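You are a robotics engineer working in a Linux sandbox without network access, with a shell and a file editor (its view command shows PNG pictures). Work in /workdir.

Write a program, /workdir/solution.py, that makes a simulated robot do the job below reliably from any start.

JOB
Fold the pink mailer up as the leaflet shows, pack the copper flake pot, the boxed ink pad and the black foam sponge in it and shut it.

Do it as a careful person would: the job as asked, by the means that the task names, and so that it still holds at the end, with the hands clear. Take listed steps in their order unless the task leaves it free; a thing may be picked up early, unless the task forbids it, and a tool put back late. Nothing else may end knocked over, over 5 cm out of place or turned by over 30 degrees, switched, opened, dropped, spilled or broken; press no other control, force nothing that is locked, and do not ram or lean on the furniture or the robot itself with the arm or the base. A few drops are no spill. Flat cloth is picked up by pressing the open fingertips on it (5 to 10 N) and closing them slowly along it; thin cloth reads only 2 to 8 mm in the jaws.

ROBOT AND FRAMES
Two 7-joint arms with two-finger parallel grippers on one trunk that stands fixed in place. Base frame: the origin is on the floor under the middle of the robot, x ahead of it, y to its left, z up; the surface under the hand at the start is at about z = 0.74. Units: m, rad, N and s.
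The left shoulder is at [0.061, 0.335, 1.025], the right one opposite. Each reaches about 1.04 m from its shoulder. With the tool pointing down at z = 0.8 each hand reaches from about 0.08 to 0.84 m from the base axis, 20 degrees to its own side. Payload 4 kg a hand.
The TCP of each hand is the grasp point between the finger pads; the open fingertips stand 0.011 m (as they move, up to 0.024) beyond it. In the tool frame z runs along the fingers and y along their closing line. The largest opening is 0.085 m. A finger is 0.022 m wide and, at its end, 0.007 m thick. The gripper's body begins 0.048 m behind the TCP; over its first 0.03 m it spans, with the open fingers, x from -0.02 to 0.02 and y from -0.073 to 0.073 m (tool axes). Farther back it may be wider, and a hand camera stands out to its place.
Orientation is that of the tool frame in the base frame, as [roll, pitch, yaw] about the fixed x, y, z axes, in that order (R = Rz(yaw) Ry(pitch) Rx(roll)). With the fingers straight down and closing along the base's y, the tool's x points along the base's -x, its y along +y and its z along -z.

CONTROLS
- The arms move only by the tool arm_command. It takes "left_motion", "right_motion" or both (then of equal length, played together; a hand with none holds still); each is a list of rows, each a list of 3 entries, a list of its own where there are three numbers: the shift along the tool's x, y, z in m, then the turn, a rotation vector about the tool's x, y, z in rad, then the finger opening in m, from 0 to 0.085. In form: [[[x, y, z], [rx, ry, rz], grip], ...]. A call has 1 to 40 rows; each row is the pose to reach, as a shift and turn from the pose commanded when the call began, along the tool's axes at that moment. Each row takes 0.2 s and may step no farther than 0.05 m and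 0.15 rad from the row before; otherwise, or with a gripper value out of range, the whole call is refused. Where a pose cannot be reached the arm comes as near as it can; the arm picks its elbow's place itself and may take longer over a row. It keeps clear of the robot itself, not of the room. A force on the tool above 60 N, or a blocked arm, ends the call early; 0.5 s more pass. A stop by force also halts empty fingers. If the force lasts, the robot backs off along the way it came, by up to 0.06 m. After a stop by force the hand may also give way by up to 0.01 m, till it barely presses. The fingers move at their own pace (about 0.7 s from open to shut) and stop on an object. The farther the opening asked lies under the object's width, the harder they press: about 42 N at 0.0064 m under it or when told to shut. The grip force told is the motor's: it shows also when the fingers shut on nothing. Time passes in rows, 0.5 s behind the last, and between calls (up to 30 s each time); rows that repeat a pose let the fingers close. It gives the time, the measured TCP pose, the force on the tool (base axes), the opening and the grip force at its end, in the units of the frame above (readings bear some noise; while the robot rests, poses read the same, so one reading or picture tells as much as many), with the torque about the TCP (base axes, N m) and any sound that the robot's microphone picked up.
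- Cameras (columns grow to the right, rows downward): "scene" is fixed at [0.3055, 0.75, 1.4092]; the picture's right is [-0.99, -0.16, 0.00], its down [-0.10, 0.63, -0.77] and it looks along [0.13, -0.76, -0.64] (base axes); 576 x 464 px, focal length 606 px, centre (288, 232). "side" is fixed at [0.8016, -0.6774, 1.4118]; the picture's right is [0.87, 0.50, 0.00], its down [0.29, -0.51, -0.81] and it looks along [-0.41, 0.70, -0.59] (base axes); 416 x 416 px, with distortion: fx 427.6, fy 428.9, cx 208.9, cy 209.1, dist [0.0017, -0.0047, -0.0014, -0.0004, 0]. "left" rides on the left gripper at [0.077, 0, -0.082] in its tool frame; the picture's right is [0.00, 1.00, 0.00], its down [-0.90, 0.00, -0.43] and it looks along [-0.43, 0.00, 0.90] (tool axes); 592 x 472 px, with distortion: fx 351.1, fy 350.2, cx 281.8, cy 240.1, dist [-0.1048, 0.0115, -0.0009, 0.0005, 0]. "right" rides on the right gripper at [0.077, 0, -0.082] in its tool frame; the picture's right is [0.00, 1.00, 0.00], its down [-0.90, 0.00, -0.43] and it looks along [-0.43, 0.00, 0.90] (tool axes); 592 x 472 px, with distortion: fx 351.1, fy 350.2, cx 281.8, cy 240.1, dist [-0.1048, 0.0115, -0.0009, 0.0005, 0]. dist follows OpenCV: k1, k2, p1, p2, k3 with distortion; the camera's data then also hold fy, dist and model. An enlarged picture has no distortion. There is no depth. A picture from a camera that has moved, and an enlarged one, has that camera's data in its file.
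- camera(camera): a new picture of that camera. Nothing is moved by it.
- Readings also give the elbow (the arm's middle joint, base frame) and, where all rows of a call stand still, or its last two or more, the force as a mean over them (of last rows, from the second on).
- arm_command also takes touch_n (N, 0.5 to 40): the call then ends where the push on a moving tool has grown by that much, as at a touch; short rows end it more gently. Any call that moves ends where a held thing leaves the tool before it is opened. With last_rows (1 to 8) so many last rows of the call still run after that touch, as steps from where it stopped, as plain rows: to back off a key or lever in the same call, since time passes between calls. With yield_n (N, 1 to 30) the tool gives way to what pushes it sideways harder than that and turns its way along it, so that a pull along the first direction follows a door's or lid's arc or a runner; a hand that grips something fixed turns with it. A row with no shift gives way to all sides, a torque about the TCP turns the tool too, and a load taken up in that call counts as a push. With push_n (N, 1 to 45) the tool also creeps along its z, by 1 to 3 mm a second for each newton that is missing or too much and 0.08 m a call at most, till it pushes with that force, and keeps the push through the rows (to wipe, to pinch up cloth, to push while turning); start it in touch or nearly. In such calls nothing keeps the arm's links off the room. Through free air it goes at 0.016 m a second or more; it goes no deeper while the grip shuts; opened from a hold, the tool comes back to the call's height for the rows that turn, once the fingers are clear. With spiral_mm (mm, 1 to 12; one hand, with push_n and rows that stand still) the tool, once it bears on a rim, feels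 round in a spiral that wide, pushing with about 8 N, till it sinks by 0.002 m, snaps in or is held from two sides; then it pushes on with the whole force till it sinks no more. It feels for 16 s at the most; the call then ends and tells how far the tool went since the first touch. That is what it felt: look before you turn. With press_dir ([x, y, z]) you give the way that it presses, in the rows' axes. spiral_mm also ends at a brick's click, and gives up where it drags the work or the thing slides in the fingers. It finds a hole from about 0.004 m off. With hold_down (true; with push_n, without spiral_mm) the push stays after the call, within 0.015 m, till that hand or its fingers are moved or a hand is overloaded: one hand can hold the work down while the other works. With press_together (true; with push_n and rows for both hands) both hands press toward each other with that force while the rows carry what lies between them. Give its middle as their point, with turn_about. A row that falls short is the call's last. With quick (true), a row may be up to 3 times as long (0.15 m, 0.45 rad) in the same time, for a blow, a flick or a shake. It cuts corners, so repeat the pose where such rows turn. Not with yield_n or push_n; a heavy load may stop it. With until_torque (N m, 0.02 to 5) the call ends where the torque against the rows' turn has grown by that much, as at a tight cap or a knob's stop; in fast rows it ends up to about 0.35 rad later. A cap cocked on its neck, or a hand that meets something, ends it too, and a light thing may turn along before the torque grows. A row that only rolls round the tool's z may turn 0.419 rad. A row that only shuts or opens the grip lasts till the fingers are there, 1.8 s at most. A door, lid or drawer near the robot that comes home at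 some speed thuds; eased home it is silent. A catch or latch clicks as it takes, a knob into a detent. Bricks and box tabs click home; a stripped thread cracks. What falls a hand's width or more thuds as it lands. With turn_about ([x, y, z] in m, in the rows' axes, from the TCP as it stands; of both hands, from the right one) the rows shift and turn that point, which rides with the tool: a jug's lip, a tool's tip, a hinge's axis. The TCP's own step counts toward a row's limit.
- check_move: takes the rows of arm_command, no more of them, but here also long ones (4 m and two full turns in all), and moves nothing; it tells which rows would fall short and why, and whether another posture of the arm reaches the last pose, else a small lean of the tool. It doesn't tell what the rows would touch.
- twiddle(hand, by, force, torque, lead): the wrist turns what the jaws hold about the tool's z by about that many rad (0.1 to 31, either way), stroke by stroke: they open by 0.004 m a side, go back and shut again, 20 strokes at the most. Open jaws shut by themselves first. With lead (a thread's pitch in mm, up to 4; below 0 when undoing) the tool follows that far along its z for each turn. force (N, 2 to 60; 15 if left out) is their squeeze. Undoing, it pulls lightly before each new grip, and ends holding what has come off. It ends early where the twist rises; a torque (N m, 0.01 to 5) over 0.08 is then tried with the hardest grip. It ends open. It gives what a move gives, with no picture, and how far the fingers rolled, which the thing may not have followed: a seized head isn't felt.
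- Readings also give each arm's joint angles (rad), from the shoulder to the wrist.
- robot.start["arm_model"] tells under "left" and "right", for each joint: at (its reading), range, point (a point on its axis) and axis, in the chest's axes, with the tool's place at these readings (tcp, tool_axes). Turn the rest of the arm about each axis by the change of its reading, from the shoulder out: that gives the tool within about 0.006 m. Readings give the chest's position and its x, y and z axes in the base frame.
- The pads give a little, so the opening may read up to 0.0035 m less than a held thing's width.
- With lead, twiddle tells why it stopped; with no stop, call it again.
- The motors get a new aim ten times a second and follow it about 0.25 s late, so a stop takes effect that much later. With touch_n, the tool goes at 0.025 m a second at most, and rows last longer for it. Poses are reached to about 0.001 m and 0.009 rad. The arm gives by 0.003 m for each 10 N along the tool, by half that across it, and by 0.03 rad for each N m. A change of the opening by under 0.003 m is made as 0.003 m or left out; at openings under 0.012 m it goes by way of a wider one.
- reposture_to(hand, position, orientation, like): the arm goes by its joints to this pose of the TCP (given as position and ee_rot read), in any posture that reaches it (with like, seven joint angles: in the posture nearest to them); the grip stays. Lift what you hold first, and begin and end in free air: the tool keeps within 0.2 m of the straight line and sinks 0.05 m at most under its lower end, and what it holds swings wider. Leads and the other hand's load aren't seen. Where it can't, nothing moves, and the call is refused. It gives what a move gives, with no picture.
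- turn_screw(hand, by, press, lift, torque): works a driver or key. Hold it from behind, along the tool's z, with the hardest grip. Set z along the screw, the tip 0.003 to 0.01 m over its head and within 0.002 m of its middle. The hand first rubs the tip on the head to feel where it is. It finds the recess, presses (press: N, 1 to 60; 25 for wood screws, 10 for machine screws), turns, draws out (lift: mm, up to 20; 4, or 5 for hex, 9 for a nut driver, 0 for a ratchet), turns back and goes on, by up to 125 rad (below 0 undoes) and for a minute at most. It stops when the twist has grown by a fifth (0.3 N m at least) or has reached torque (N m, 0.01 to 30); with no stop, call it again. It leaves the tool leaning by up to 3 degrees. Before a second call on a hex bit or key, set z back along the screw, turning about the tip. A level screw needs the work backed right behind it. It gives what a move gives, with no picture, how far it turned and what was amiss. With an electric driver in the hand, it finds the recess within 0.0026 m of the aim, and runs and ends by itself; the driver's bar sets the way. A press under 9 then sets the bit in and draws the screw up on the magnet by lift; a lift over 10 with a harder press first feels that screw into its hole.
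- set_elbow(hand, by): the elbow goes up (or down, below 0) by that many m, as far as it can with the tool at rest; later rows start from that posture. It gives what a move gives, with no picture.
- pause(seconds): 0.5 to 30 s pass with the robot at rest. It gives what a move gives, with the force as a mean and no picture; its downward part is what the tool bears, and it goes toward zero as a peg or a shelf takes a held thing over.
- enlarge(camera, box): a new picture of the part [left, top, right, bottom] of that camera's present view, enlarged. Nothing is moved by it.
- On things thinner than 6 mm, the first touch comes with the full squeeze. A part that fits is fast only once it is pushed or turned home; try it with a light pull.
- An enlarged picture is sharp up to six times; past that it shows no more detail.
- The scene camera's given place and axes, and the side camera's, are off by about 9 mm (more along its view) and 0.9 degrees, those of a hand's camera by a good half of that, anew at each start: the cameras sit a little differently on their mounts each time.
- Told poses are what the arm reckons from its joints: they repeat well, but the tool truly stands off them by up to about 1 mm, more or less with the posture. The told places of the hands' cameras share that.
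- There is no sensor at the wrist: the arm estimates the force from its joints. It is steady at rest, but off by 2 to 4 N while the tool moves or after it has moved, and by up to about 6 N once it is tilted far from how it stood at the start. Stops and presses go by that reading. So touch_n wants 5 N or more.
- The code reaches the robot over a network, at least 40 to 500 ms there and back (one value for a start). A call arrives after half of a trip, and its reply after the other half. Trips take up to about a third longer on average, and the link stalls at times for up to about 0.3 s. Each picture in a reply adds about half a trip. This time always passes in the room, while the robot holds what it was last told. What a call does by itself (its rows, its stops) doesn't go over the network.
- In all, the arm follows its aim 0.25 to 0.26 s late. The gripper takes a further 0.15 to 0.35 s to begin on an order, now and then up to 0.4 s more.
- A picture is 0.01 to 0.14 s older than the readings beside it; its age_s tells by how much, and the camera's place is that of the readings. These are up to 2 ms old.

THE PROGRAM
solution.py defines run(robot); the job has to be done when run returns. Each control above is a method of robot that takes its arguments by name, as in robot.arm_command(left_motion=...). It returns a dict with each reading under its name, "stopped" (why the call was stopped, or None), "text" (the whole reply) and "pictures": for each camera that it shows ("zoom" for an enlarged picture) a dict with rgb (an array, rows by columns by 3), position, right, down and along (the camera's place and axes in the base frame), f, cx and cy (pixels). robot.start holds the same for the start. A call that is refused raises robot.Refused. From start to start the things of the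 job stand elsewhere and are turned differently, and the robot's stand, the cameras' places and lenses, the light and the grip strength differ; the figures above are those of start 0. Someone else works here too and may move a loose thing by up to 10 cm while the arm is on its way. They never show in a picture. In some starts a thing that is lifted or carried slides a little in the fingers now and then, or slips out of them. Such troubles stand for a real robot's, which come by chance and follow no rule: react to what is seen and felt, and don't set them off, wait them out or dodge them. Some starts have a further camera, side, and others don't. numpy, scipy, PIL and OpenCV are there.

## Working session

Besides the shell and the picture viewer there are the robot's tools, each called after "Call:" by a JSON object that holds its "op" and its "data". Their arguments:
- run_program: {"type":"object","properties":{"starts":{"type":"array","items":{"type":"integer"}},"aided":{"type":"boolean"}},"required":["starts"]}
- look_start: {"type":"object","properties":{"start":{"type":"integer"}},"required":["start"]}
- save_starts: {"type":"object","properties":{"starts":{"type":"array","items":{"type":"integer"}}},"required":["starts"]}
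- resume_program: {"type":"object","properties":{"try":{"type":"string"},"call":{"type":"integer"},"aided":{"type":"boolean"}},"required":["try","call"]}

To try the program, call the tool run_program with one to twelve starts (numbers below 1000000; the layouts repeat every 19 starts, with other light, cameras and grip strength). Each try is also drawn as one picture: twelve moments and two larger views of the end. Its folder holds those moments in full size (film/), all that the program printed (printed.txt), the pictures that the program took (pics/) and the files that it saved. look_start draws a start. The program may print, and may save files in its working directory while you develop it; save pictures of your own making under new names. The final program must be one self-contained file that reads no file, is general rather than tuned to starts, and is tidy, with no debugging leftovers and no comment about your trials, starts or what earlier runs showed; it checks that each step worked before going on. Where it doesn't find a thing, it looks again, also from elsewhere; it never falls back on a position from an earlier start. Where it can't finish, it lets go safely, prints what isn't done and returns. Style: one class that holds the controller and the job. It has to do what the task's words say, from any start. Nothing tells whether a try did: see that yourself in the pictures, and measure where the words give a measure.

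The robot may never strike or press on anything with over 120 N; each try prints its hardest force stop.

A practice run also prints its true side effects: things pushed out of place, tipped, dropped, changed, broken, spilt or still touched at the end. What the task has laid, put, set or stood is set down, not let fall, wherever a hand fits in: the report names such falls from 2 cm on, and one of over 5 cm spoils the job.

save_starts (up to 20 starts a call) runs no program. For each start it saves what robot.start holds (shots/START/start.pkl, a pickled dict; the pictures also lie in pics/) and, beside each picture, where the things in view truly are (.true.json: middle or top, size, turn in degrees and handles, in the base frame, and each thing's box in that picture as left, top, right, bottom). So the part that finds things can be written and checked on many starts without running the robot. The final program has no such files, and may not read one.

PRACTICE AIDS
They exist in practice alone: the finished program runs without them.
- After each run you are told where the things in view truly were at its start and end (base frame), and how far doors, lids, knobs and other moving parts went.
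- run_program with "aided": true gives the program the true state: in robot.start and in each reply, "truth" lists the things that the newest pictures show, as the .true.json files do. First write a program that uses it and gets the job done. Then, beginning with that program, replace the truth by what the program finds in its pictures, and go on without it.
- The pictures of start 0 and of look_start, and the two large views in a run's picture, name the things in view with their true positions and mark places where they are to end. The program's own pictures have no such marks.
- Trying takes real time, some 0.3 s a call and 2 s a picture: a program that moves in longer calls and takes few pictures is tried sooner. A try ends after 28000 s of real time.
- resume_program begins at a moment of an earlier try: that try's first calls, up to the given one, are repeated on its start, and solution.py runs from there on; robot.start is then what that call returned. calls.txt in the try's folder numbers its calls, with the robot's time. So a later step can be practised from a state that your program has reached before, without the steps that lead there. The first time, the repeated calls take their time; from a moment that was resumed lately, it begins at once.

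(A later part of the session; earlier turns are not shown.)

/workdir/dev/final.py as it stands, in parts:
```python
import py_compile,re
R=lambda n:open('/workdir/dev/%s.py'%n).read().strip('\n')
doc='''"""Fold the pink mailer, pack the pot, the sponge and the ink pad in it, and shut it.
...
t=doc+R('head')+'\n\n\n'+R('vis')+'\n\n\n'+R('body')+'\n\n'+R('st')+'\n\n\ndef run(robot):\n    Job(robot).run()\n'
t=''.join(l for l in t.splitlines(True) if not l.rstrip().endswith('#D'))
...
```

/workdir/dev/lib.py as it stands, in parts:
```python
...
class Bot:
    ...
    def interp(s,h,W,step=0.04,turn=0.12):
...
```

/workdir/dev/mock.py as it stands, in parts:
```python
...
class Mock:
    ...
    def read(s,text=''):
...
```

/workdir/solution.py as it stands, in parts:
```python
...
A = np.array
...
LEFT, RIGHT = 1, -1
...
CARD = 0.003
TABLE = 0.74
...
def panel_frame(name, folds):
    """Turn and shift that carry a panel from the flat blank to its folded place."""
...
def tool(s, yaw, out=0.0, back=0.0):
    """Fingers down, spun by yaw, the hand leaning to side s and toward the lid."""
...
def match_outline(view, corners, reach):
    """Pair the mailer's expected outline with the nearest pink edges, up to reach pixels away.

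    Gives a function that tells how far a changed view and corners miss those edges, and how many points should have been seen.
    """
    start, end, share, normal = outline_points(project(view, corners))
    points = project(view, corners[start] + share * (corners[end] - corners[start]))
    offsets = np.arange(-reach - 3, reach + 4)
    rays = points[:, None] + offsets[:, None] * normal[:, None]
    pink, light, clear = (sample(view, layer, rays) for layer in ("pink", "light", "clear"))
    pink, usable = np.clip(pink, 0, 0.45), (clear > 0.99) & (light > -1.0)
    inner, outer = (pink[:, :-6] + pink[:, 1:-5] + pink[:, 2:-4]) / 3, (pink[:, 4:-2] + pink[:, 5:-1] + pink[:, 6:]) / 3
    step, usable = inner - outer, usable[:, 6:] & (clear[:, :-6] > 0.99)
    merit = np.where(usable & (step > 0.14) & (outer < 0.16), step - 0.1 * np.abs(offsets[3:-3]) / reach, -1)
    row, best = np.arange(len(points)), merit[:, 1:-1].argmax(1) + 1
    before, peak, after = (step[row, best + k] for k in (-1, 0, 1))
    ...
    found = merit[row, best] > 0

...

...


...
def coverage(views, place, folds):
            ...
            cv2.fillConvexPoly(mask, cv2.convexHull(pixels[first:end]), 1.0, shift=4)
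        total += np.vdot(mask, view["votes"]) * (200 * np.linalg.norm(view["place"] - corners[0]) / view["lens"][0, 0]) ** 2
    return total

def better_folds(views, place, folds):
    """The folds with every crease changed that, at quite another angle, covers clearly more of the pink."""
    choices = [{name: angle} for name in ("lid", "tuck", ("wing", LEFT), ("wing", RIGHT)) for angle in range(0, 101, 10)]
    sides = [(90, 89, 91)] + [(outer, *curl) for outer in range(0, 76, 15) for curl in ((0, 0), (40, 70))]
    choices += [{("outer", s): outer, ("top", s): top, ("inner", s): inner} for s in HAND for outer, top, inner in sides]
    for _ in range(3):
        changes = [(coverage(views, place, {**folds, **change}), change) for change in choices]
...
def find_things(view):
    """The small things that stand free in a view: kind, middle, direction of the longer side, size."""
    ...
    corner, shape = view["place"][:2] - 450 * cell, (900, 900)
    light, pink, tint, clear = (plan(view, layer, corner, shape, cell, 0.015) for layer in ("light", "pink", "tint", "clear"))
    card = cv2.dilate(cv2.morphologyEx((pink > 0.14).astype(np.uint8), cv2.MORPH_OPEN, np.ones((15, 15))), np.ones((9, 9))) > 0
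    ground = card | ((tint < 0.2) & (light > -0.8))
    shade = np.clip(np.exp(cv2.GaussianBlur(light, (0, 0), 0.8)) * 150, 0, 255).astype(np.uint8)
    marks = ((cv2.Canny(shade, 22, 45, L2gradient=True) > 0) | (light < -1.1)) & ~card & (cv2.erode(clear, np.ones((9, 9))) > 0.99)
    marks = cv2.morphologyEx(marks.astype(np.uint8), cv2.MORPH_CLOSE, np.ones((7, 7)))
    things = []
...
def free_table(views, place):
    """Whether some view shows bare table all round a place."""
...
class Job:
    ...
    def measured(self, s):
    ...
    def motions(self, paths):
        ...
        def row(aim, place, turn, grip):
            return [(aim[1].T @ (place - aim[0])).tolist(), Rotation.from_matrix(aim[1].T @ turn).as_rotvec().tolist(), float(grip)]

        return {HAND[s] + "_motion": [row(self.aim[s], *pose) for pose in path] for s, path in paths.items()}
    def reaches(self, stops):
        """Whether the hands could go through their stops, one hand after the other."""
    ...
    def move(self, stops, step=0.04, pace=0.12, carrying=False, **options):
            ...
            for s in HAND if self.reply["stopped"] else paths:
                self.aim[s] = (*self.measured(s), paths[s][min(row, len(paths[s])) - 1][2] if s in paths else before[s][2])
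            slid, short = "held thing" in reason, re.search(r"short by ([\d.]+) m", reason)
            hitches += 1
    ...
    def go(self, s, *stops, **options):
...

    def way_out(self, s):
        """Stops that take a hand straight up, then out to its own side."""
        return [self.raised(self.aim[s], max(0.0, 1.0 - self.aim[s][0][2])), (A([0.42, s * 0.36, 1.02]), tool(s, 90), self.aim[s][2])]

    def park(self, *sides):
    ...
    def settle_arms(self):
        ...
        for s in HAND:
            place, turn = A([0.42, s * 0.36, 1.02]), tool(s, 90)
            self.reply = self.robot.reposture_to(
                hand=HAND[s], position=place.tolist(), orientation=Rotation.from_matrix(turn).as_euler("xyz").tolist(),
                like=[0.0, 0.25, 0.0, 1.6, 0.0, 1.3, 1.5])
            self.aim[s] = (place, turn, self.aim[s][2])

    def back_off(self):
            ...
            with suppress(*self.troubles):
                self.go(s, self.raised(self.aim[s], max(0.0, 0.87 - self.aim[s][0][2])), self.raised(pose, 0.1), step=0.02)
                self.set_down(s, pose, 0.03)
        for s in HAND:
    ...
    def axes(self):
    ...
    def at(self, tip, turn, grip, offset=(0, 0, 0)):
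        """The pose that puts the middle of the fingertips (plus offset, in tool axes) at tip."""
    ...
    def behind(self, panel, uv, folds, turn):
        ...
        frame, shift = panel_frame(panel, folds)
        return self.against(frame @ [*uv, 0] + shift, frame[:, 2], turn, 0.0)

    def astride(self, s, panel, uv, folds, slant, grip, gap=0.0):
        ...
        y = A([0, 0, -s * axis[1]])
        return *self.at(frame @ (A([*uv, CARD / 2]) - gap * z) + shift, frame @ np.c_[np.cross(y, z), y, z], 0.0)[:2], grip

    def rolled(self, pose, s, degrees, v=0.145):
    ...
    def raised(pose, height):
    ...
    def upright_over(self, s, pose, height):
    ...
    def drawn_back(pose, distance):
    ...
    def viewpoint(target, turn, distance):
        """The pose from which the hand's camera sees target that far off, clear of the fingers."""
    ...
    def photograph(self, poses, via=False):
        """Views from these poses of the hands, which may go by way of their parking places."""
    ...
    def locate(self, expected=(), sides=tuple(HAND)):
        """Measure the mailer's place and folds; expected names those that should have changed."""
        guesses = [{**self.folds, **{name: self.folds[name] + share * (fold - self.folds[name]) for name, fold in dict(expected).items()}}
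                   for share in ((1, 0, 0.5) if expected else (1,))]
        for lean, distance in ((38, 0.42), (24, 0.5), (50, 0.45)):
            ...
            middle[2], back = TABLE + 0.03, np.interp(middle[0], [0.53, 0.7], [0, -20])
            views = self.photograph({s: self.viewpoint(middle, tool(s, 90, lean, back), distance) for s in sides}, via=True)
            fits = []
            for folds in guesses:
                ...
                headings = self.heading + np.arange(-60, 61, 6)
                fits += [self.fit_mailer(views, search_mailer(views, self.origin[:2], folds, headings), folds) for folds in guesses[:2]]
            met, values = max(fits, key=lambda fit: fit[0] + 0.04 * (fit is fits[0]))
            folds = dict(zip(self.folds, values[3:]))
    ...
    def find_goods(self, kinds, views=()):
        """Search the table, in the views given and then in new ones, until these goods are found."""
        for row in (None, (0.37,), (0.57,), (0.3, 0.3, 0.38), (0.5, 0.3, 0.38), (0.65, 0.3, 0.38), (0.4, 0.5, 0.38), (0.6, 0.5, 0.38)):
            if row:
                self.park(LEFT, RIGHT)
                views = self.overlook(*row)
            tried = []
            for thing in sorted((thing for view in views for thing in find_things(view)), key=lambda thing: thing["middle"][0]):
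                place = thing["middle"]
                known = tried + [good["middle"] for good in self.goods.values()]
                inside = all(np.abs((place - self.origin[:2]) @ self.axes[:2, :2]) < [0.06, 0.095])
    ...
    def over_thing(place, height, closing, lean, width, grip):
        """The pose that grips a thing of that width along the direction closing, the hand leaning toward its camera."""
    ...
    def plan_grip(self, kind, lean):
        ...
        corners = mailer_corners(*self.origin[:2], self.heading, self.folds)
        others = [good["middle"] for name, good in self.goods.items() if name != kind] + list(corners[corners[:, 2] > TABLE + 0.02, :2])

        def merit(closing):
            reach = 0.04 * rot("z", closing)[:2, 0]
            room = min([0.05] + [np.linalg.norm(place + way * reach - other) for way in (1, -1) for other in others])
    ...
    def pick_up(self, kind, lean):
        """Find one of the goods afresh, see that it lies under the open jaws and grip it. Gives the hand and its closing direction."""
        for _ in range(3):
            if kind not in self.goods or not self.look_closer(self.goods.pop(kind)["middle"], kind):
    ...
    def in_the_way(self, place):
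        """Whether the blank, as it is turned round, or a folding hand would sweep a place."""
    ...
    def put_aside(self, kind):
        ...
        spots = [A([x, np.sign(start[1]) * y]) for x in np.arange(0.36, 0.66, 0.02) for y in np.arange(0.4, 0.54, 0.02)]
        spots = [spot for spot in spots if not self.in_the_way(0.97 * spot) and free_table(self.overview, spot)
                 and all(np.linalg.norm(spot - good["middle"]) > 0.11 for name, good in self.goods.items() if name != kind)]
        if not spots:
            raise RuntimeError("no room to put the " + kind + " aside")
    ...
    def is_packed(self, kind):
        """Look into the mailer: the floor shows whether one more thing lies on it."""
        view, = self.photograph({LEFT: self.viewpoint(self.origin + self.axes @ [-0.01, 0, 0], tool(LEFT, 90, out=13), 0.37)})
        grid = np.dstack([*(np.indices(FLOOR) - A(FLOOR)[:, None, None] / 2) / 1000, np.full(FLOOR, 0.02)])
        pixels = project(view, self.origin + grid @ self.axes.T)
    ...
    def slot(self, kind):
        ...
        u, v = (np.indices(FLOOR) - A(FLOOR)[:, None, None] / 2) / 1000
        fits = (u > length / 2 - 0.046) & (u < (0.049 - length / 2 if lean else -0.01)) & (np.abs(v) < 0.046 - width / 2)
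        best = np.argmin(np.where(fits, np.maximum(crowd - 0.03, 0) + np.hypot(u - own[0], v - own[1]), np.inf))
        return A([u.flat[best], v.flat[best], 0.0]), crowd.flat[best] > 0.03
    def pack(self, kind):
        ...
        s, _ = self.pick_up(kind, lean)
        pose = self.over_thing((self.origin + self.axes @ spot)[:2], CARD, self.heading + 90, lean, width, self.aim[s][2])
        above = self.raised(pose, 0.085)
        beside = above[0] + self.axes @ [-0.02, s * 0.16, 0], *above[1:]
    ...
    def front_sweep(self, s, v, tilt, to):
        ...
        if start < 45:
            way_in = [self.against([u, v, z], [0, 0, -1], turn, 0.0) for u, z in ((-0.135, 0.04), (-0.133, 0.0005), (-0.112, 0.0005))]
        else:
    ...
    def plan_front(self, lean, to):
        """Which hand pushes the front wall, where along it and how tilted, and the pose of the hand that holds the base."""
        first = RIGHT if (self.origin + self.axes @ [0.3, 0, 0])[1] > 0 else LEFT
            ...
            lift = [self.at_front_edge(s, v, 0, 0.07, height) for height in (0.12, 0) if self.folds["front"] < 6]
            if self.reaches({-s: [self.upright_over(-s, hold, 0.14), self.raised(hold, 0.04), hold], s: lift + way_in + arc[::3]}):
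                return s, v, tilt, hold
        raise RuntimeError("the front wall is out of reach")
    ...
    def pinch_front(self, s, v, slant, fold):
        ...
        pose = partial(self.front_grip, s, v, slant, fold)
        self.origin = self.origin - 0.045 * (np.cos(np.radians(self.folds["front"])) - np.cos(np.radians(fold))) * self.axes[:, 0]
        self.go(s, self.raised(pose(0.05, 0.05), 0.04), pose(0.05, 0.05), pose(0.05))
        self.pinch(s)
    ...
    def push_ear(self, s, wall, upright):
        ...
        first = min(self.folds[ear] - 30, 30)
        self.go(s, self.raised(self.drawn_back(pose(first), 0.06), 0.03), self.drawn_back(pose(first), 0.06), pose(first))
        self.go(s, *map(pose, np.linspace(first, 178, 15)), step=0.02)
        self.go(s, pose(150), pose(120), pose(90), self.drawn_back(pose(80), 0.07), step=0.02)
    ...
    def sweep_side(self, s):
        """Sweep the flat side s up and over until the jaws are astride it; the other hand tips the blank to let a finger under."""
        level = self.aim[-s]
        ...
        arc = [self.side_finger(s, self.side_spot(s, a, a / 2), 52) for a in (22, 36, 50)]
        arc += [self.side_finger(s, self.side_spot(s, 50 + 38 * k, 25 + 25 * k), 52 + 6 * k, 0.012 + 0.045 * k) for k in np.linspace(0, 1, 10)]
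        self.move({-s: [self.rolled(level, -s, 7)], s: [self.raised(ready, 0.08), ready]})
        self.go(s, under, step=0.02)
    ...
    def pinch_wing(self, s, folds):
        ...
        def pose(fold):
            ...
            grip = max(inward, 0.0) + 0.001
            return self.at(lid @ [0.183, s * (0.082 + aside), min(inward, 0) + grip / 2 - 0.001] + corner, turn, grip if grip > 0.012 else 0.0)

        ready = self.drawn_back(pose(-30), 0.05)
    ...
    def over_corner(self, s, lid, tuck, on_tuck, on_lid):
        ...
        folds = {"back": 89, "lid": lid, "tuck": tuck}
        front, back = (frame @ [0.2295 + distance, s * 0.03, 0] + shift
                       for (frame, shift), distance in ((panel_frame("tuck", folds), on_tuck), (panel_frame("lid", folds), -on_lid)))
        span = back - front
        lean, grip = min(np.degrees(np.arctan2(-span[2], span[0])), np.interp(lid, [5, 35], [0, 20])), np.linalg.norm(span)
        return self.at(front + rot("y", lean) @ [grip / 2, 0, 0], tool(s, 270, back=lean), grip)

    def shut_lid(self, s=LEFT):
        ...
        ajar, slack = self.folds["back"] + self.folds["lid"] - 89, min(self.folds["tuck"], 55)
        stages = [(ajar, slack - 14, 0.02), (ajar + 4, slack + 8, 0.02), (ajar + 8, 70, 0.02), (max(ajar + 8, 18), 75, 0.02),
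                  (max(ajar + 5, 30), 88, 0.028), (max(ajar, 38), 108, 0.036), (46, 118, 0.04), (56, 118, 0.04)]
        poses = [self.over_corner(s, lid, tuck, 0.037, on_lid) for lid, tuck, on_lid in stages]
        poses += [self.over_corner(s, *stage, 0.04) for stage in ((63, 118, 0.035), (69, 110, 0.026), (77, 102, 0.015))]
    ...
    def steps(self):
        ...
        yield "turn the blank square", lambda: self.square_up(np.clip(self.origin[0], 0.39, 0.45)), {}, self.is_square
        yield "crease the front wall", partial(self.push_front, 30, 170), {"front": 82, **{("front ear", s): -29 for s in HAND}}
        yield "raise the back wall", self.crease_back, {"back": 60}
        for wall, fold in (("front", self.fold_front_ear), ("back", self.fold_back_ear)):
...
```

```bash
cd /workdir && cat > tmp/tidy.py <<'E'
def ed(f,pairs):
    p='/workdir/dev/%s.py'%f; t=open(p).read()
    for a,b in pairs:
        assert t.count(a)==1,(f,a,t.count(a)); t=t.replace(a,b)
    open(p,'w').write(t)
ed('vis',[
('''    Gives a function that tells how far a changed view and corners miss those edges, and how many points should have been seen.
''','''    Gives a function that tells how far a changed view and corners miss those edges,
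    and how many points should have been seen.
'''),
('''        total += np.vdot(mask, view["votes"]) * (200 * np.linalg.norm(view["place"] - corners[0]) / view["lens"][0, 0]) ** 2
''','''        centimetres = 200 * np.linalg.norm(view["place"] - corners[0]) / view["lens"][0, 0]
        total += np.vdot(mask, view["votes"]) * centimetres ** 2
'''),
('''    choices = [{name: angle} for name in ("lid", "tuck", ("wing", LEFT), ("wing", RIGHT)) for angle in range(0, 101, 10)]
''','''    flaps = ("lid", "tuck", ("wing", LEFT), ("wing", RIGHT))
    choices = [{name: angle} for name in flaps for angle in range(0, 101, 10)]
'''),
('''("inner", s): inner} for s in HAND for outer, top, inner in sides]''','''("inner", s): inner}
                for s in HAND for outer, top, inner in sides]'''),
('''cell, 0.015) for layer in ("light", "pink", "tint", "clear"))''','''cell, 0.015)
                                for layer in ("light", "pink", "tint", "clear"))'''),
('''    card = cv2.dilate(cv2.morphologyEx((pink > 0.14).astype(np.uint8), cv2.MORPH_OPEN, np.ones((15, 15))), np.ones((9, 9))) > 0
''','''    card = cv2.morphologyEx((pink > 0.14).astype(np.uint8), cv2.MORPH_OPEN, np.ones((15, 15)))
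    card = cv2.dilate(card, np.ones((9, 9))) > 0
'''),
('''    marks = ((cv2.Canny(shade, 22, 45, L2gradient=True) > 0) | (light < -1.1)) & ~card & (cv2.erode(clear, np.ones((9, 9))) > 0.99)
''','''    marks = (cv2.Canny(shade, 22, 45, L2gradient=True) > 0) | (light < -1.1)
    marks &= ~card & (cv2.erode(clear, np.ones((9, 9))) > 0.99)
''')])
ed('body',[
('''            return [(aim[1].T @ (place - aim[0])).tolist(), Rotation.from_matrix(aim[1].T @ turn).as_rotvec().tolist(), float(grip)]
''','''            shift, twist = aim[1].T @ (place - aim[0]), Rotation.from_matrix(aim[1].T @ turn).as_rotvec()
            return [shift.tolist(), twist.tolist(), float(grip)]
'''),
('''                self.aim[s] = (*self.measured(s), paths[s][min(row, len(paths[s])) - 1][2] if s in paths else before[s][2])
''','''                grip = paths[s][min(row, len(paths[s])) - 1][2] if s in paths else before[s][2]
                self.aim[s] = (*self.measured(s), grip)
'''),
('''        return [self.raised(self.aim[s], max(0.0, 1.0 - self.aim[s][0][2])), (A([0.42, s * 0.36, 1.02]), tool(s, 90), self.aim[s][2])]
''','''        return [self.raised(self.aim[s], max(0.0, 1.0 - self.aim[s][0][2])), self.parked(s)]
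'''),
('''    def way_out(self, s):
''','''    def parked(self, s):
        return A([0.42, s * 0.36, 1.02]), tool(s, 90), self.aim[s][2]

    def way_out(self, s):
'''),
('''            place, turn = A([0.42, s * 0.36, 1.02]), tool(s, 90)
''','''            place, turn, _ = self.parked(s)
'''),
('''            self.aim[s] = (place, turn, self.aim[s][2])
''','''            self.aim[s] = self.parked(s)
'''),
('''                self.go(s, self.raised(self.aim[s], max(0.0, 0.87 - self.aim[s][0][2])), self.raised(pose, 0.1), step=0.02)
''','''                lifted = self.raised(self.aim[s], max(0.0, 0.87 - self.aim[s][0][2]))
                self.go(s, lifted, self.raised(pose, 0.1), step=0.02)
'''),
('''        return *self.at(frame @ (A([*uv, CARD / 2]) - gap * z) + shift, frame @ np.c_[np.cross(y, z), y, z], 0.0)[:2], grip
''','''        tip = frame @ (A([*uv, CARD / 2]) - gap * z) + shift
        return *self.at(tip, frame @ np.c_[np.cross(y, z), y, z], 0.0)[:2], grip
'''),
('''        guesses = [{**self.folds, **{name: self.folds[name] + share * (fold - self.folds[name]) for name, fold in dict(expected).items()}}
''','''        wanted = {**self.folds, **dict(expected)}
        guesses = [{name: fold + share * (wanted[name] - fold) for name, fold in self.folds.items()}
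'''),
('''            views = self.photograph({s: self.viewpoint(middle, tool(s, 90, lean, back), distance) for s in sides}, via=True)
''','''            poses = {s: self.viewpoint(middle, tool(s, 90, lean, back), distance) for s in sides}
            views = self.photograph(poses, via=True)
'''),
('''folds, headings), folds) for folds in guesses[:2]]''','''folds, headings), folds)
                         for folds in guesses[:2]]'''),
('''        for row in (None, (0.37,), (0.57,), (0.3, 0.3, 0.38), (0.5, 0.3, 0.38), (0.65, 0.3, 0.38), (0.4, 0.5, 0.38), (0.6, 0.5, 0.38)):
''','''        closer = [(x, y, 0.38) for x, y in ((0.3, 0.3), (0.5, 0.3), (0.65, 0.3), (0.4, 0.5), (0.6, 0.5))]
        for row in (None, (0.37,), (0.57,), *closer):
'''),
('''            tried = []
            for thing in sorted((thing for view in views for thing in find_things(view)), key=lambda thing: thing["middle"][0]):
                place = thing["middle"]
''','''            tried, places = [], [thing["middle"] for view in views for thing in find_things(view)]
            for place in sorted(places, key=lambda place: place[0]):
''')])
ed('st',[
('''if name != kind] + list(corners[corners[:, 2] > TABLE + 0.02, :2])
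''','''if name != kind]
        others += list(corners[corners[:, 2] > TABLE + 0.02, :2])
'''),
('''        """Find one of the goods afresh, see that it lies under the open jaws and grip it. Gives the hand and its closing direction."""
''','''        """Find one of the goods afresh, see that it lies under the open jaws, and grip it.

        Gives the hand and its closing direction.
        """
'''),
('''        spots = [spot for spot in spots if not self.in_the_way(0.97 * spot) and free_table(self.overview, spot)
                 and all(np.linalg.norm(spot - good["middle"]) > 0.11 for name, good in self.goods.items() if name != kind)]
''','''        others = [good["middle"] for name, good in self.goods.items() if name != kind]
        spots = [spot for spot in spots if not self.in_the_way(0.97 * spot) and free_table(self.overview, spot)
                 and all(np.linalg.norm(spot - other) > 0.11 for other in others)]
'''),
('''        view, = self.photograph({LEFT: self.viewpoint(self.origin + self.axes @ [-0.01, 0, 0], tool(LEFT, 90, out=13), 0.37)})
''','''        middle = self.origin + self.axes @ [-0.01, 0, 0]
        view, = self.photograph({LEFT: self.viewpoint(middle, tool(LEFT, 90, out=13), 0.37)})
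'''),
('''        fits = (u > length / 2 - 0.046) & (u < (0.049 - length / 2 if lean else -0.01)) & (np.abs(v) < 0.046 - width / 2)
''','''        rearmost = 0.049 - length / 2 if lean else -0.01
        fits = (u > length / 2 - 0.046) & (u < rearmost) & (np.abs(v) < 0.046 - width / 2)
'''),
('''        pose = self.over_thing((self.origin + self.axes @ spot)[:2], CARD, self.heading + 90, lean, width, self.aim[s][2])
''','''        place = (self.origin + self.axes @ spot)[:2]
        pose = self.over_thing(place, CARD, self.heading + 90, lean, width, self.aim[s][2])
'''),
('''turn, 0.0) for u, z in ((-0.135, 0.04)''','''turn, 0.0)
                      for u, z in ((-0.135, 0.04)'''),
('''"""Which hand pushes the front wall, where along it and how tilted, and the pose of the hand that holds the base."""''','''"""Which hand pushes the front wall, where along it and how tilted, and the other hand's pose on the base."""'''),
('''            if self.reaches({-s: [self.upright_over(-s, hold, 0.14), self.raised(hold, 0.04), hold], s: lift + way_in + arc[::3]}):
''','''            holder = [self.upright_over(-s, hold, 0.14), self.raised(hold, 0.04), hold]
            if self.reaches({-s: holder, s: lift + way_in + arc[::3]}):
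'''),
('''        self.origin = self.origin - 0.045 * (np.cos(np.radians(self.folds["front"])) - np.cos(np.radians(fold))) * self.axes[:, 0]
''','''        drawn = 0.045 * (np.cos(np.radians(self.folds["front"])) - np.cos(np.radians(fold)))
        self.origin = self.origin - drawn * self.axes[:, 0]
'''),
('''        self.go(s, self.raised(self.drawn_back(pose(first), 0.06), 0.03), self.drawn_back(pose(first), 0.06), pose(first))
''','''        ready = self.drawn_back(pose(first), 0.06)
        self.go(s, self.raised(ready, 0.03), ready, pose(first))
'''),
('''"""Sweep the flat side s up and over until the jaws are astride it; the other hand tips the blank to let a finger under."""''','''"""Tip the blank to let a finger under its flat side, then sweep that over until the jaws are astride it."""'''),
('''0.012 + 0.045 * k) for k in np.linspace(0, 1, 10)]''','''0.012 + 0.045 * k)
                for k in np.linspace(0, 1, 10)]'''),
('''            return self.at(lid @ [0.183, s * (0.082 + aside), min(inward, 0) + grip / 2 - 0.001] + corner, turn, grip if grip > 0.012 else 0.0)
''','''            tip = lid @ [0.183, s * (0.082 + aside), min(inward, 0) + grip / 2 - 0.001] + corner
            return self.at(tip, turn, grip if grip > 0.012 else 0.0)
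'''),
('''        front, back = (frame @ [0.2295 + distance, s * 0.03, 0] + shift
                       for (frame, shift), distance in ((panel_frame("tuck", folds), on_tuck), (panel_frame("lid", folds), -on_lid)))
''','''        spots = ((panel_frame("tuck", folds), on_tuck), (panel_frame("lid", folds), -on_lid))
        front, back = (frame @ [0.2295 + distance, s * 0.03, 0] + shift for (frame, shift), distance in spots)
'''),
('''        lean, grip = min(np.degrees(np.arctan2(-span[2], span[0])), np.interp(lid, [5, 35], [0, 20])), np.linalg.norm(span)
''','''        grip = np.linalg.norm(span)
        lean = min(np.degrees(np.arctan2(-span[2], span[0])), np.interp(lid, [5, 35], [0, 20]))
'''),
('''(ajar + 8, 70, 0.02), (max(ajar + 8, 18), 75, 0.02),
                  (max(ajar + 5, 30), 88, 0.028), (max(ajar, 38), 108, 0.036), (46, 118, 0.04), (56, 118, 0.04)]''','''(ajar + 8, 70, 0.02),
                  (max(ajar + 8, 18), 75, 0.02), (max(ajar + 5, 30), 88, 0.028), (max(ajar, 38), 108, 0.036),
                  (46, 118, 0.04), (56, 118, 0.04)]'''),
('''        yield "crease the front wall", partial(self.push_front, 30, 170), {"front": 82, **{("front ear", s): -29 for s in HAND}}
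''','''        creased = {"front": 82, ("front ear", LEFT): -29, ("front ear", RIGHT): -29}
        yield "crease the front wall", partial(self.push_front, 30, 170), creased
''')])
E
mkdir -p dev/bak072 && cp dev/{head,vis,body,st}.py dev/bak072/ && python3 tmp/tidy.py && python3 dev/final.py && python3 - <<'E'
import ast,builtins,symtable
src=open('/workdir/solution.py').read(); top=symtable.symtable(src,'s','exec'); G={s.get_name() for s in top.get_symbols() if s.is_assigned() or s.is_imported() or s.is_namespace()}
def walk(t):
    for s in t.get_symbols():
        if s.is_global() and s.get_name() not in G and not hasattr(builtins,s.get_name()): print('undefined',t.get_name(),s.get_name())
    for c in t.get_children(): walk(c)
walk(top)
import re
for n in ast.walk(ast.parse(src)):
    if isinstance(n,ast.FunctionDef) and len(re.findall(r'\b%s\b'%n.name,src))<2: print('unused',n.name)
for g in G:
    if len(re.findall(r'\b%s\b'%g,src))<2: print('unused',g)
E
```

```text
1175 lines; longest 120
unused __init__
```

Call:
{"op": "run_program", "data": {"starts": [100,101,102,103,104,105,106,107,108,109,110,111]}}

```text
start 100: the program ran to its end; ended at 826 s after 409 calls; force stops 0; side effects: none; picture: runs/073_start100/film.png
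truly, at the start (base frame, m): pink mailer middle [0.49, 0.059, 0.741], turned -66.0 degrees; copper flake pot middle [0.413, 0.369, 0.756], turned 44.0 degrees; pink mailer inside top [0.494, 0.061, 0.743], turned -66.0 degrees; boxed ink pad middle [0.415, -0.223, 0.751], turned 173.0 degrees; black foam sponge middle [0.549, -0.234, 0.749]; pink mailer right inner wall middle [0.57, -0.118, 0.741], turned to 0.0 degrees (shut 90.0, open 0.0); pink mailer right wall top middle [0.556, -0.087, 0.741], turned to 0.0 degrees (shut 90.0, open 0.0); pink mailer right front ear middle [0.458, -0.081, 0.741], turned to -0.0 degrees (shut 90.0, open 0.0); pink mailer right outer wall middle [0.541, -0.055, 0.741], turned to -0.0 degrees (shut 90.0, open 0.0); pink mailer left outer wall middle [0.439, 0.173, 0.741], turned to -0.0 degrees (shut 90.0, open 0.0); pink mailer left wall top middle [0.425, 0.205, 0.741], turned to 0.0 degrees (shut 90.0, open 0.0); pink mailer left inner wall middle [0.411, 0.236, 0.741], turned to 0.0 degrees (shut 90.0, open 0.0); pink mailer left front ear middle [0.364, 0.128, 0.741], turned to -0.0 degrees (shut 90.0, open 0.0); pink mailer left back ear middle [0.522, 0.199, 0.741], turned to 0.0 degrees (shut 90.0, open 0.0); pink mailer right back ear middle [0.616, -0.011, 0.741], turned to 0.0 degrees (shut 90.0, open 0.0); pink mailer front wall middle [0.41, 0.023, 0.741], turned to 0.0 degrees (shut 90.0, open 0.0)
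truly, at the end (base frame, m): pink mailer middle [0.503, 0.008, 0.741], turned -90.0 degrees; copper flake pot middle [0.527, 0.031, 0.759], turned 0.0 degrees; pink mailer inside top [0.507, 0.008, 0.743], turned -90.0 degrees; boxed ink pad middle [0.476, 0.018, 0.754], turned -90.0 degrees; pink mailer left wall top middle [0.503, 0.099, 0.805], turned to 87.6 degrees (shut 90.0, open 0.0); pink mailer right wall top middle [0.503, -0.082, 0.804], turned to 91.3 degrees (shut 90.0, open 0.0); pink mailer left front ear middle [0.471, 0.099, 0.772], turned to 89.5 degrees (shut 90.0, open 0.0); pink mailer left outer wall middle [0.503, 0.102, 0.773], turned to 89.6 degrees (shut 90.0, open 0.0); pink mailer left inner wall middle [0.503, 0.095, 0.774], turned to 91.7 degrees (shut 90.0, open 0.0); pink mailer left lid wing middle [0.503, 0.088, 0.78], turned to 95.2 degrees (shut 90.0, open 0.0); pink mailer right front ear middle [0.471, -0.082, 0.772], turned to 89.5 degrees (shut 90.0, open 0.0); pink mailer left back ear middle [0.534, 0.099, 0.771], turned to 89.5 degrees (shut 90.0, open 0.0); pink mailer right outer wall middle [0.503, -0.085, 0.773], turned to 89.6 degrees (shut 90.0, open 0.0); pink mailer right inner wall middle [0.503, -0.078, 0.773], turned to 88.0 degrees (shut 90.0, open 0.0); pink mailer right lid wing middle [0.503, -0.072, 0.78], turned to 94.8 degrees (shut 90.0, open 0.0); pink mailer right back ear middle [0.534, -0.082, 0.771], turned to 89.5 degrees (shut 90.0, open 0.0)
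truly, parts that move: pink mailer right inner wall turns from 90 (shut) to 0 (open) degrees: 0 at the start, 0 to 123.5 on the way, 88 at the end; pink mailer right wall top turns from 90 (shut) to 0 (open) degrees: 0 at the start, 0 to 92.6 on the way, 91.3 at the end; pink mailer right front ear turns from 90 (shut) to 0 (open) degrees: -0 at the start, -35.6 to 172 on the way, 89.5 at the end; pink mailer right outer wall turns from 90 (shut) to 0 (open) degrees: -0 at the start, -0 to 94.4 on the way, 89.6 at the end; pink mailer left outer wall turns from 90 (shut) to 0 (open) degrees: -0 at the start, -0.1 to 90.4 on the way, 89.6 at the end; pink mailer left wall top turns from 90 (shut) to 0 (open) degrees: 0 at the start, 0 to 98.2 on the way, 87.6 at the end; pink mailer left inner wall turns from 90 (shut) to 0 (open) degrees: 0 at the start, 0 to 107.4 on the way, 91.7 at the end; pink mailer left front ear turns from 90 (shut) to 0 (open) degrees: -0 at the start, -35.6 to 172 on the way, 89.5 at the end
The mailer is folded, packed and shut.

start 101: the program ran to its end; ended at 1004 s after 429 calls; force stops 1, the hardest at 60 N; side effects: none; picture: runs/073_start101/film.png
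truly, at the start (base frame, m): pink mailer middle [0.542, -0.06, 0.741], turned -48.0 degrees; copper flake pot middle [0.501, 0.26, 0.756], turned 159.0 degrees; pink mailer inside top [0.545, -0.058, 0.743], turned -48.0 degrees; boxed ink pad middle [0.452, -0.386, 0.751], turned 104.0 degrees; black foam sponge middle [0.588, -0.396, 0.749]; pink mailer left wall top middle [0.434, 0.058, 0.741], turned to 0.0 degrees (shut 90.0, open 0.0); pink mailer left inner wall middle [0.411, 0.083, 0.741], turned to 0.0 degrees (shut 90.0, open 0.0); pink mailer left outer wall middle [0.458, 0.032, 0.741], turned to -0.0 degrees (shut 90.0, open 0.0); pink mailer left back ear middle [0.528, 0.083, 0.741], turned to 0.0 degrees (shut 90.0, open 0.0); pink mailer left front ear middle [0.401, -0.034, 0.741], turned to -0.0 degrees (shut 90.0, open 0.0); pink mailer right front ear middle [0.556, -0.204, 0.741], turned to -0.0 degrees (shut 90.0, open 0.0); pink mailer left lid wing middle [0.6, 0.135, 0.741], turned to 0.0 degrees (shut 90.0, open 0.0); pink mailer back wall middle [0.607, -0.001, 0.741], turned to -0.0 degrees (shut 90.0, open 0.0); pink mailer front wall middle [0.477, -0.119, 0.741], turned to 0.0 degrees (shut 90.0, open 0.0); pink mailer lid middle [0.671, 0.057, 0.741], turned to -0.0 degrees (shut 90.0, open 0.0); pink mailer right inner wall middle [0.673, -0.204, 0.741], turned to 0.0 degrees (shut 90.0, open 0.0)
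truly, at the end (base frame, m): pink mailer middle [0.496, 0.005, 0.741], turned -90.0 degrees; copper flake pot middle [0.52, 0.028, 0.759], turned 89.0 degrees; pink mailer inside top [0.5, 0.005, 0.743], turned -90.0 degrees; boxed ink pad middle [0.468, 0.016, 0.754], turned -180.0 degrees; black foam sponge middle [0.518, -0.028, 0.752]; pink mailer left wall top middle [0.496, 0.095, 0.805], turned to 88.3 degrees (shut 90.0, open 0.0); pink mailer right wall top middle [0.496, -0.086, 0.805], turned to 90.0 degrees (shut 90.0, open 0.0); pink mailer left front ear middle [0.464, 0.095, 0.772], turned to 89.5 degrees (shut 90.0, open 0.0); pink mailer left outer wall middle [0.496, 0.098, 0.773], turned to 89.6 degrees (shut 90.0, open 0.0); pink mailer right front ear middle [0.465, -0.086, 0.772], turned to 89.5 degrees (shut 90.0, open 0.0); pink mailer left inner wall middle [0.496, 0.091, 0.774], turned to 91.1 degrees (shut 90.0, open 0.0); pink mailer right outer wall middle [0.496, -0.089, 0.773], turned to 89.6 degrees (shut 90.0, open 0.0); pink mailer left lid wing middle [0.497, 0.084, 0.779], turned to 95.7 degrees (shut 90.0, open 0.0); pink mailer right inner wall middle [0.496, -0.082, 0.774], turned to 89.3 degrees (shut 90.0, open 0.0); pink mailer left back ear middle [0.527, 0.095, 0.771], turned to 89.5 degrees (shut 90.0, open 0.0); pink mailer right lid wing middle [0.497, -0.075, 0.779], turned to 95.7 degrees (shut 90.0, open 0.0)
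truly, parts that move: pink mailer left wall top turns from 90 (shut) to 0 (open) degrees: 0 at the start, 0 to 98.2 on the way, 88.3 at the end; pink mailer left inner wall turns from 90 (shut) to 0 (open) degrees: 0 at the start, 0 to 109 on the way, 91.1 at the end; pink mailer left outer wall turns from 90 (shut) to 0 (open) degrees: -0 at the start, -0.1 to 90.4 on the way, 89.6 at the end; pink mailer left back ear turns from 90 (shut) to 0 (open) degrees: 0 at the start, -1.3 to 172 on the way, 89.5 at the end; pink mailer left front ear turns from 90 (shut) to 0 (open) degrees: -0 at the start, -35.1 to 172 on the way, 89.5 at the end; pink mailer right front ear turns from 90 (shut) to 0 (open) degrees: -0 at the start, -35.1 to 172 on the way, 89.5 at the end; pink mailer left lid wing turns from 90 (shut) to 0 (open) degrees: 0 at the start, -0.7 to 172 on the way, 95.7 at the end; pink mailer back wall turns from 90 (shut) to 0 (open) degrees: -0 at the start, -0.1 to 136.4 on the way, 91.2 at the end
While trying to raise the front wall: stopped in row 14 (left hand): the force on the tool passed its limit at 60 N (the readings are from after the stop); the commanded pose is now the measured one
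The mailer is folded, packed and shut.

start 102: the program ran to its end; ended at 893 s after 453 calls; force stops 0; side effects: none; picture: runs/073_start102/film.png
truly, at the start (base frame, m): pink mailer middle [0.531, -0.001, 0.741], turned 111.0 degrees; copper flake pot middle [0.393, 0.274, 0.756], turned -165.0 degrees; pink mailer inside top [0.528, -0.002, 0.743], turned 111.0 degrees; boxed ink pad middle [0.404, -0.306, 0.751], turned -76.0 degrees; black foam sponge middle [0.489, -0.266, 0.749]; pink mailer right outer wall middle [0.487, 0.116, 0.741], turned to -0.0 degrees (shut 90.0, open 0.0); pink mailer right front ear middle [0.572, 0.137, 0.741], turned to -0.0 degrees (shut 90.0, open 0.0); pink mailer right wall top middle [0.475, 0.149, 0.741], turned to 0.0 degrees (shut 90.0, open 0.0); pink mailer right inner wall middle [0.463, 0.181, 0.741], turned to 0.0 degrees (shut 90.0, open 0.0); pink mailer left lid wing middle [0.405, -0.161, 0.741], turned to 0.0 degrees (shut 90.0, open 0.0); pink mailer right back ear middle [0.41, 0.076, 0.741], turned to 0.0 degrees (shut 90.0, open 0.0); pink mailer left back ear middle [0.491, -0.139, 0.741], turned to 0.0 degrees (shut 90.0, open 0.0); pink mailer front wall middle [0.613, 0.03, 0.741], turned to 0.0 degrees (shut 90.0, open 0.0); pink mailer left inner wall middle [0.6, -0.183, 0.741], turned to 0.0 degrees (shut 90.0, open 0.0); pink mailer left wall top middle [0.588, -0.151, 0.741], turned to 0.0 degrees (shut 90.0, open 0.0); pink mailer left outer wall middle [0.575, -0.118, 0.741], turned to -0.0 degrees (shut 90.0, open 0.0)
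truly, at the end (base frame, m): pink mailer middle [0.496, 0.003, 0.741], turned -90.0 degrees; pink mailer inside top [0.5, 0.003, 0.743], turned -90.0 degrees; boxed ink pad middle [0.47, 0.015, 0.754], turned 1.0 degrees; black foam sponge middle [0.518, -0.028, 0.752]; pink mailer left wall top middle [0.495, 0.094, 0.804], turned to 91.0 degrees (shut 90.0, open 0.0); pink mailer right wall top middle [0.497, -0.087, 0.805], turned to 82.3 degrees (shut 90.0, open 0.0); pink mailer left front ear middle [0.463, 0.093, 0.772], turned to 89.5 degrees (shut 90.0, open 0.0); pink mailer left outer wall middle [0.495, 0.097, 0.773], turned to 89.6 degrees (shut 90.0, open 0.0); pink mailer right front ear middle [0.465, -0.087, 0.772], turned to 89.5 degrees (shut 90.0, open 0.0); pink mailer left inner wall middle [0.495, 0.09, 0.773], turned to 88.3 degrees (shut 90.0, open 0.0); pink mailer left lid wing middle [0.496, 0.083, 0.78], turned to 95.4 degrees (shut 90.0, open 0.0); pink mailer right outer wall middle [0.497, -0.09, 0.773], turned to 89.6 degrees (shut 90.0, open 0.0); pink mailer right inner wall middle [0.496, -0.083, 0.774], turned to 97.0 degrees (shut 90.0, open 0.0); pink mailer right lid wing middle [0.497, -0.077, 0.78], turned to 95.2 degrees (shut 90.0, open 0.0); pink mailer left back ear middle [0.526, 0.094, 0.771], turned to 89.5 degrees (shut 90.0, open 0.0); pink mailer right back ear middle [0.527, -0.087, 0.771], turned to 89.5 degrees (shut 90.0, open 0.0)
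truly, parts that move: pink mailer right outer wall turns from 90 (shut) to 0 (open) degrees: -0 at the start, -0 to 94.3 on the way, 89.6 at the end; pink mailer right front ear turns from 90 (shut) to 0 (open) degrees: -0 at the start, -35.3 to 172 on the way, 89.5 at the end; pink mailer right wall top turns from 90 (shut) to 0 (open) degrees: 0 at the start, 0 to 83.6 on the way, 82.3 at the end; pink mailer right inner wall turns from 90 (shut) to 0 (open) degrees: 0 at the start, 0 to 122.9 on the way, 97 at the end; pink mailer left lid wing turns from 90 (shut) to 0 (open) degrees: 0 at the start, -1.6 to 172 on the way, 95.4 at the end; pink mailer right back ear turns from 90 (shut) to 0 (open) degrees: 0 at the start, -0.5 to 172 on the way, 89.5 at the end; pink mailer left back ear turns from 90 (shut) to 0 (open) degrees: 0 at the start, -1.3 to 172 on the way, 89.5 at the end; pink mailer front wall turns from 90 (shut) to 0 (open) degrees: 0 at the start, 0 to 150.4 on the way, 89.2 at the end
While trying to pack the copper flake pot: the fingers missed the copper flake pot
The mailer is folded, packed and shut.

start 103: the program ran to its end; ended at 955 s after 422 calls; force stops 0; side effects: none; picture: runs/073_start103/film.png
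truly, at the start (base frame, m): pink mailer middle [0.376, 0.015, 0.741], turned -89.0 degrees; copper flake pot middle [0.301, 0.36, 0.756], turned 168.0 degrees; pink mailer inside top [0.38, 0.015, 0.743], turned -89.0 degrees; boxed ink pad middle [0.312, -0.302, 0.751], turned -135.0 degrees; black foam sponge middle [0.442, -0.252, 0.749]; pink mailer left back ear middle [0.46, 0.132, 0.741], turned to 0.0 degrees (shut 90.0, open 0.0); pink mailer right inner wall middle [0.381, -0.179, 0.741], turned to 0.0 degrees (shut 90.0, open 0.0); pink mailer left lid wing middle [0.548, 0.125, 0.741], turned to 0.0 degrees (shut 90.0, open 0.0); pink mailer left inner wall middle [0.371, 0.209, 0.741], turned to 0.0 degrees (shut 90.0, open 0.0); pink mailer left wall top middle [0.372, 0.175, 0.741], turned to 0.0 degrees (shut 90.0, open 0.0); pink mailer right wall top middle [0.38, -0.145, 0.741], turned to 0.0 degrees (shut 90.0, open 0.0); pink mailer left outer wall middle [0.373, 0.14, 0.741], turned to -0.0 degrees (shut 90.0, open 0.0); pink mailer right back ear middle [0.466, -0.098, 0.741], turned to 0.0 degrees (shut 90.0, open 0.0); pink mailer right outer wall middle [0.379, -0.11, 0.741], turned to -0.0 degrees (shut 90.0, open 0.0); pink mailer right lid wing middle [0.554, -0.086, 0.741], turned to 0.0 degrees (shut 90.0, open 0.0); pink mailer back wall middle [0.464, 0.017, 0.741], turned to -0.0 degrees (shut 90.0, open 0.0)
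truly, at the end (base frame, m): pink mailer middle [0.497, 0.003, 0.741], turned -89.0 degrees; copper flake pot middle [0.521, 0.025, 0.759], turned 95.0 degrees; pink mailer inside top [0.501, 0.003, 0.743], turned -89.0 degrees; boxed ink pad middle [0.47, 0.013, 0.754], turned -88.0 degrees; black foam sponge middle [0.521, -0.028, 0.752]; pink mailer left wall top middle [0.496, 0.093, 0.804], turned to 92.9 degrees (shut 90.0, open 0.0); pink mailer right wall top middle [0.498, -0.088, 0.805], turned to 89.8 degrees (shut 90.0, open 0.0); pink mailer left front ear middle [0.464, 0.092, 0.772], turned to 89.5 degrees (shut 90.0, open 0.0); pink mailer left outer wall middle [0.496, 0.096, 0.773], turned to 89.6 degrees (shut 90.0, open 0.0); pink mailer right front ear middle [0.467, -0.088, 0.772], turned to 89.5 degrees (shut 90.0, open 0.0); pink mailer right outer wall middle [0.498, -0.091, 0.773], turned to 89.6 degrees (shut 90.0, open 0.0); pink mailer left inner wall middle [0.496, 0.089, 0.773], turned to 86.4 degrees (shut 90.0, open 0.0); pink mailer left lid wing middle [0.496, 0.082, 0.781], turned to 97.2 degrees (shut 90.0, open 0.0); pink mailer right inner wall middle [0.498, -0.084, 0.774], turned to 89.5 degrees (shut 90.0, open 0.0); pink mailer right lid wing middle [0.499, -0.077, 0.781], turned to 96.4 degrees (shut 90.0, open 0.0); pink mailer left back ear middle [0.527, 0.093, 0.771], turned to 89.5 degrees (shut 90.0, open 0.0)
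truly, parts that move: pink mailer left back ear turns from 90 (shut) to 0 (open) degrees: 0 at the start, -1.3 to 172 on the way, 89.5 at the end; pink mailer right inner wall turns from 90 (shut) to 0 (open) degrees: 0 at the start, 0 to 112.4 on the way, 89.5 at the end; pink mailer left lid wing turns from 90 (shut) to 0 (open) degrees: 0 at the start, -0.1 to 172 on the way, 97.2 at the end; pink mailer left inner wall turns from 90 (shut) to 0 (open) degrees: 0 at the start, 0 to 107.4 on the way, 86.4 at the end; pink mailer left wall top turns from 90 (shut) to 0 (open) degrees: 0 at the start, 0 to 99.2 on the way, 92.9 at the end; pink mailer right wall top turns from 90 (shut) to 0 (open) degrees: 0 at the start, 0 to 91 on the way, 89.8 at the end; pink mailer left outer wall turns from 90 (shut) to 0 (open) degrees: -0 at the start, -0 to 90.4 on the way, 89.6 at the end; pink mailer right back ear turns from 90 (shut) to 0 (open) degrees: 0 at the start, -0.8 to 172 on the way, 89.5 at the end
While trying to clear room round the blank: stopped in row 5 (right hand): the held thing left the tool; the commanded pose is now the measured one
The mailer is folded, packed and shut.

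start 104: the program ran to its end; ended at 951 s after 459 calls; force stops 0; side effects: none; picture: runs/073_start104/film.png
truly, at the start (base frame, m): pink mailer middle [0.569, -0.043, 0.741], turned -40.0 degrees; copper flake pot middle [0.433, 0.236, 0.756], turned -45.0 degrees; pink mailer inside top [0.571, -0.04, 0.743], turned -40.0 degrees; boxed ink pad middle [0.468, -0.38, 0.751], turned 83.0 degrees; black foam sponge middle [0.584, -0.318, 0.749]; pink mailer left wall top middle [0.447, 0.061, 0.741], turned to 0.0 degrees (shut 90.0, open 0.0); pink mailer left outer wall middle [0.473, 0.038, 0.741], turned to -0.0 degrees (shut 90.0, open 0.0); pink mailer left inner wall middle [0.421, 0.083, 0.741], turned to 0.0 degrees (shut 90.0, open 0.0); pink mailer left back ear middle [0.537, 0.098, 0.741], turned to 0.0 degrees (shut 90.0, open 0.0); pink mailer left front ear middle [0.425, -0.034, 0.741], turned to -0.0 degrees (shut 90.0, open 0.0); pink mailer left lid wing middle [0.601, 0.159, 0.741], turned to 0.0 degrees (shut 90.0, open 0.0); pink mailer back wall middle [0.626, 0.025, 0.741], turned to -0.0 degrees (shut 90.0, open 0.0); pink mailer front wall middle [0.512, -0.11, 0.741], turned to 0.0 degrees (shut 90.0, open 0.0); pink mailer right front ear middle [0.6, -0.183, 0.741], turned to -0.0 degrees (shut 90.0, open 0.0); pink mailer lid middle [0.681, 0.09, 0.741], turned to -0.0 degrees (shut 90.0, open 0.0); pink mailer right outer wall middle [0.664, -0.124, 0.741], turned to -0.0 degrees (shut 90.0, open 0.0)
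truly, at the end (base frame, m): pink mailer middle [0.495, 0.003, 0.741], turned -90.0 degrees; copper flake pot middle [0.521, 0.027, 0.759], turned -89.0 degrees; pink mailer inside top [0.499, 0.004, 0.743], turned -90.0 degrees; boxed ink pad middle [0.469, 0.014, 0.754], turned -179.0 degrees; black foam sponge middle [0.519, -0.027, 0.752]; pink mailer left wall top middle [0.495, 0.094, 0.804], turned to 91.5 degrees (shut 90.0, open 0.0); pink mailer right wall top middle [0.496, -0.087, 0.804], turned to 91.3 degrees (shut 90.0, open 0.0); pink mailer left front ear middle [0.463, 0.093, 0.772], turned to 89.5 degrees (shut 90.0, open 0.0); pink mailer left outer wall middle [0.495, 0.097, 0.773], turned to 89.6 degrees (shut 90.0, open 0.0); pink mailer right front ear middle [0.464, -0.087, 0.772], turned to 89.5 degrees (shut 90.0, open 0.0); pink mailer left inner wall middle [0.495, 0.09, 0.773], turned to 87.9 degrees (shut 90.0, open 0.0); pink mailer left lid wing middle [0.495, 0.083, 0.781], turned to 95.2 degrees (shut 90.0, open 0.0); pink mailer right outer wall middle [0.496, -0.09, 0.773], turned to 89.6 degrees (shut 90.0, open 0.0); pink mailer right inner wall middle [0.496, -0.083, 0.773], turned to 88.0 degrees (shut 90.0, open 0.0); pink mailer right lid wing middle [0.496, -0.076, 0.781], turned to 95.2 degrees (shut 90.0, open 0.0); pink mailer left back ear middle [0.526, 0.094, 0.771], turned to 89.5 degrees (shut 90.0, open 0.0)
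truly, parts that move: pink mailer left wall top turns from 90 (shut) to 0 (open) degrees: 0 at the start, 0 to 99.5 on the way, 91.5 at the end; pink mailer left outer wall turns from 90 (shut) to 0 (open) degrees: -0 at the start, -0.1 to 90.4 on the way, 89.6 at the end; pink mailer left inner wall turns from 90 (shut) to 0 (open) degrees: 0 at the start, 0 to 108.2 on the way, 87.9 at the end; pink mailer left back ear turns from 90 (shut) to 0 (open) degrees: 0 at the start, -1.4 to 172 on the way, 89.5 at the end; pink mailer left front ear turns from 90 (shut) to 0 (open) degrees: -0 at the start, -35.7 to 172 on the way, 89.5 at the end; pink mailer left lid wing turns from 90 (shut) to 0 (open) degrees: 0 at the start, -1.3 to 172 on the way, 95.2 at the end; pink mailer back wall turns from 90 (shut) to 0 (open) degrees: -0 at the start, -0.3 to 136.4 on the way, 91.2 at the end; pink mailer front wall turns from 90 (shut) to 0 (open) degrees: 0 at the start, 0 to 150.5 on the way, 89.2 at the end
While trying to pack the boxed ink pad: the fingers missed the boxed ink pad
The mailer is folded, packed and shut.

start 105: the program ran to its end; ended at 1047 s after 433 calls; force stops 0; side effects: none; picture: runs/073_start105/film.png
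truly, at the start (base frame, m): pink mailer middle [0.35, -0.038, 0.741], turned -82.0 degrees; copper flake pot middle [0.37, 0.271, 0.756], turned -156.0 degrees; pink mailer inside top [0.354, -0.037, 0.743], turned -82.0 degrees; boxed ink pad middle [0.333, -0.406, 0.751], turned -105.0 degrees; black foam sponge middle [0.418, -0.358, 0.749]; pink mailer left lid wing middle [0.508, 0.091, 0.741], turned to 0.0 degrees (shut 90.0, open 0.0); pink mailer left back ear middle [0.419, 0.088, 0.741], turned to 0.0 degrees (shut 90.0, open 0.0); pink mailer lid middle [0.523, -0.013, 0.741], turned to -0.0 degrees (shut 90.0, open 0.0); pink mailer tuck flap middle [0.604, -0.002, 0.741], turned to -0.0 degrees (shut 90.0, open 0.0); pink mailer back wall middle [0.437, -0.026, 0.741], turned to -0.0 degrees (shut 90.0, open 0.0); pink mailer left outer wall middle [0.332, 0.086, 0.741], turned to -0.0 degrees (shut 90.0, open 0.0); pink mailer left wall top middle [0.327, 0.12, 0.741], turned to 0.0 degrees (shut 90.0, open 0.0); mailer leaflet middle [0.796, -0.011, 0.873], turned -100.0 degrees; pink mailer left inner wall middle [0.322, 0.154, 0.741], turned to 0.0 degrees (shut 90.0, open 0.0); pink mailer right lid wing middle [0.538, -0.118, 0.741], turned to 0.0 degrees (shut 90.0, open 0.0); pink mailer right inner wall middle [0.377, -0.23, 0.741], turned to 0.0 degrees (shut 90.0, open 0.0)
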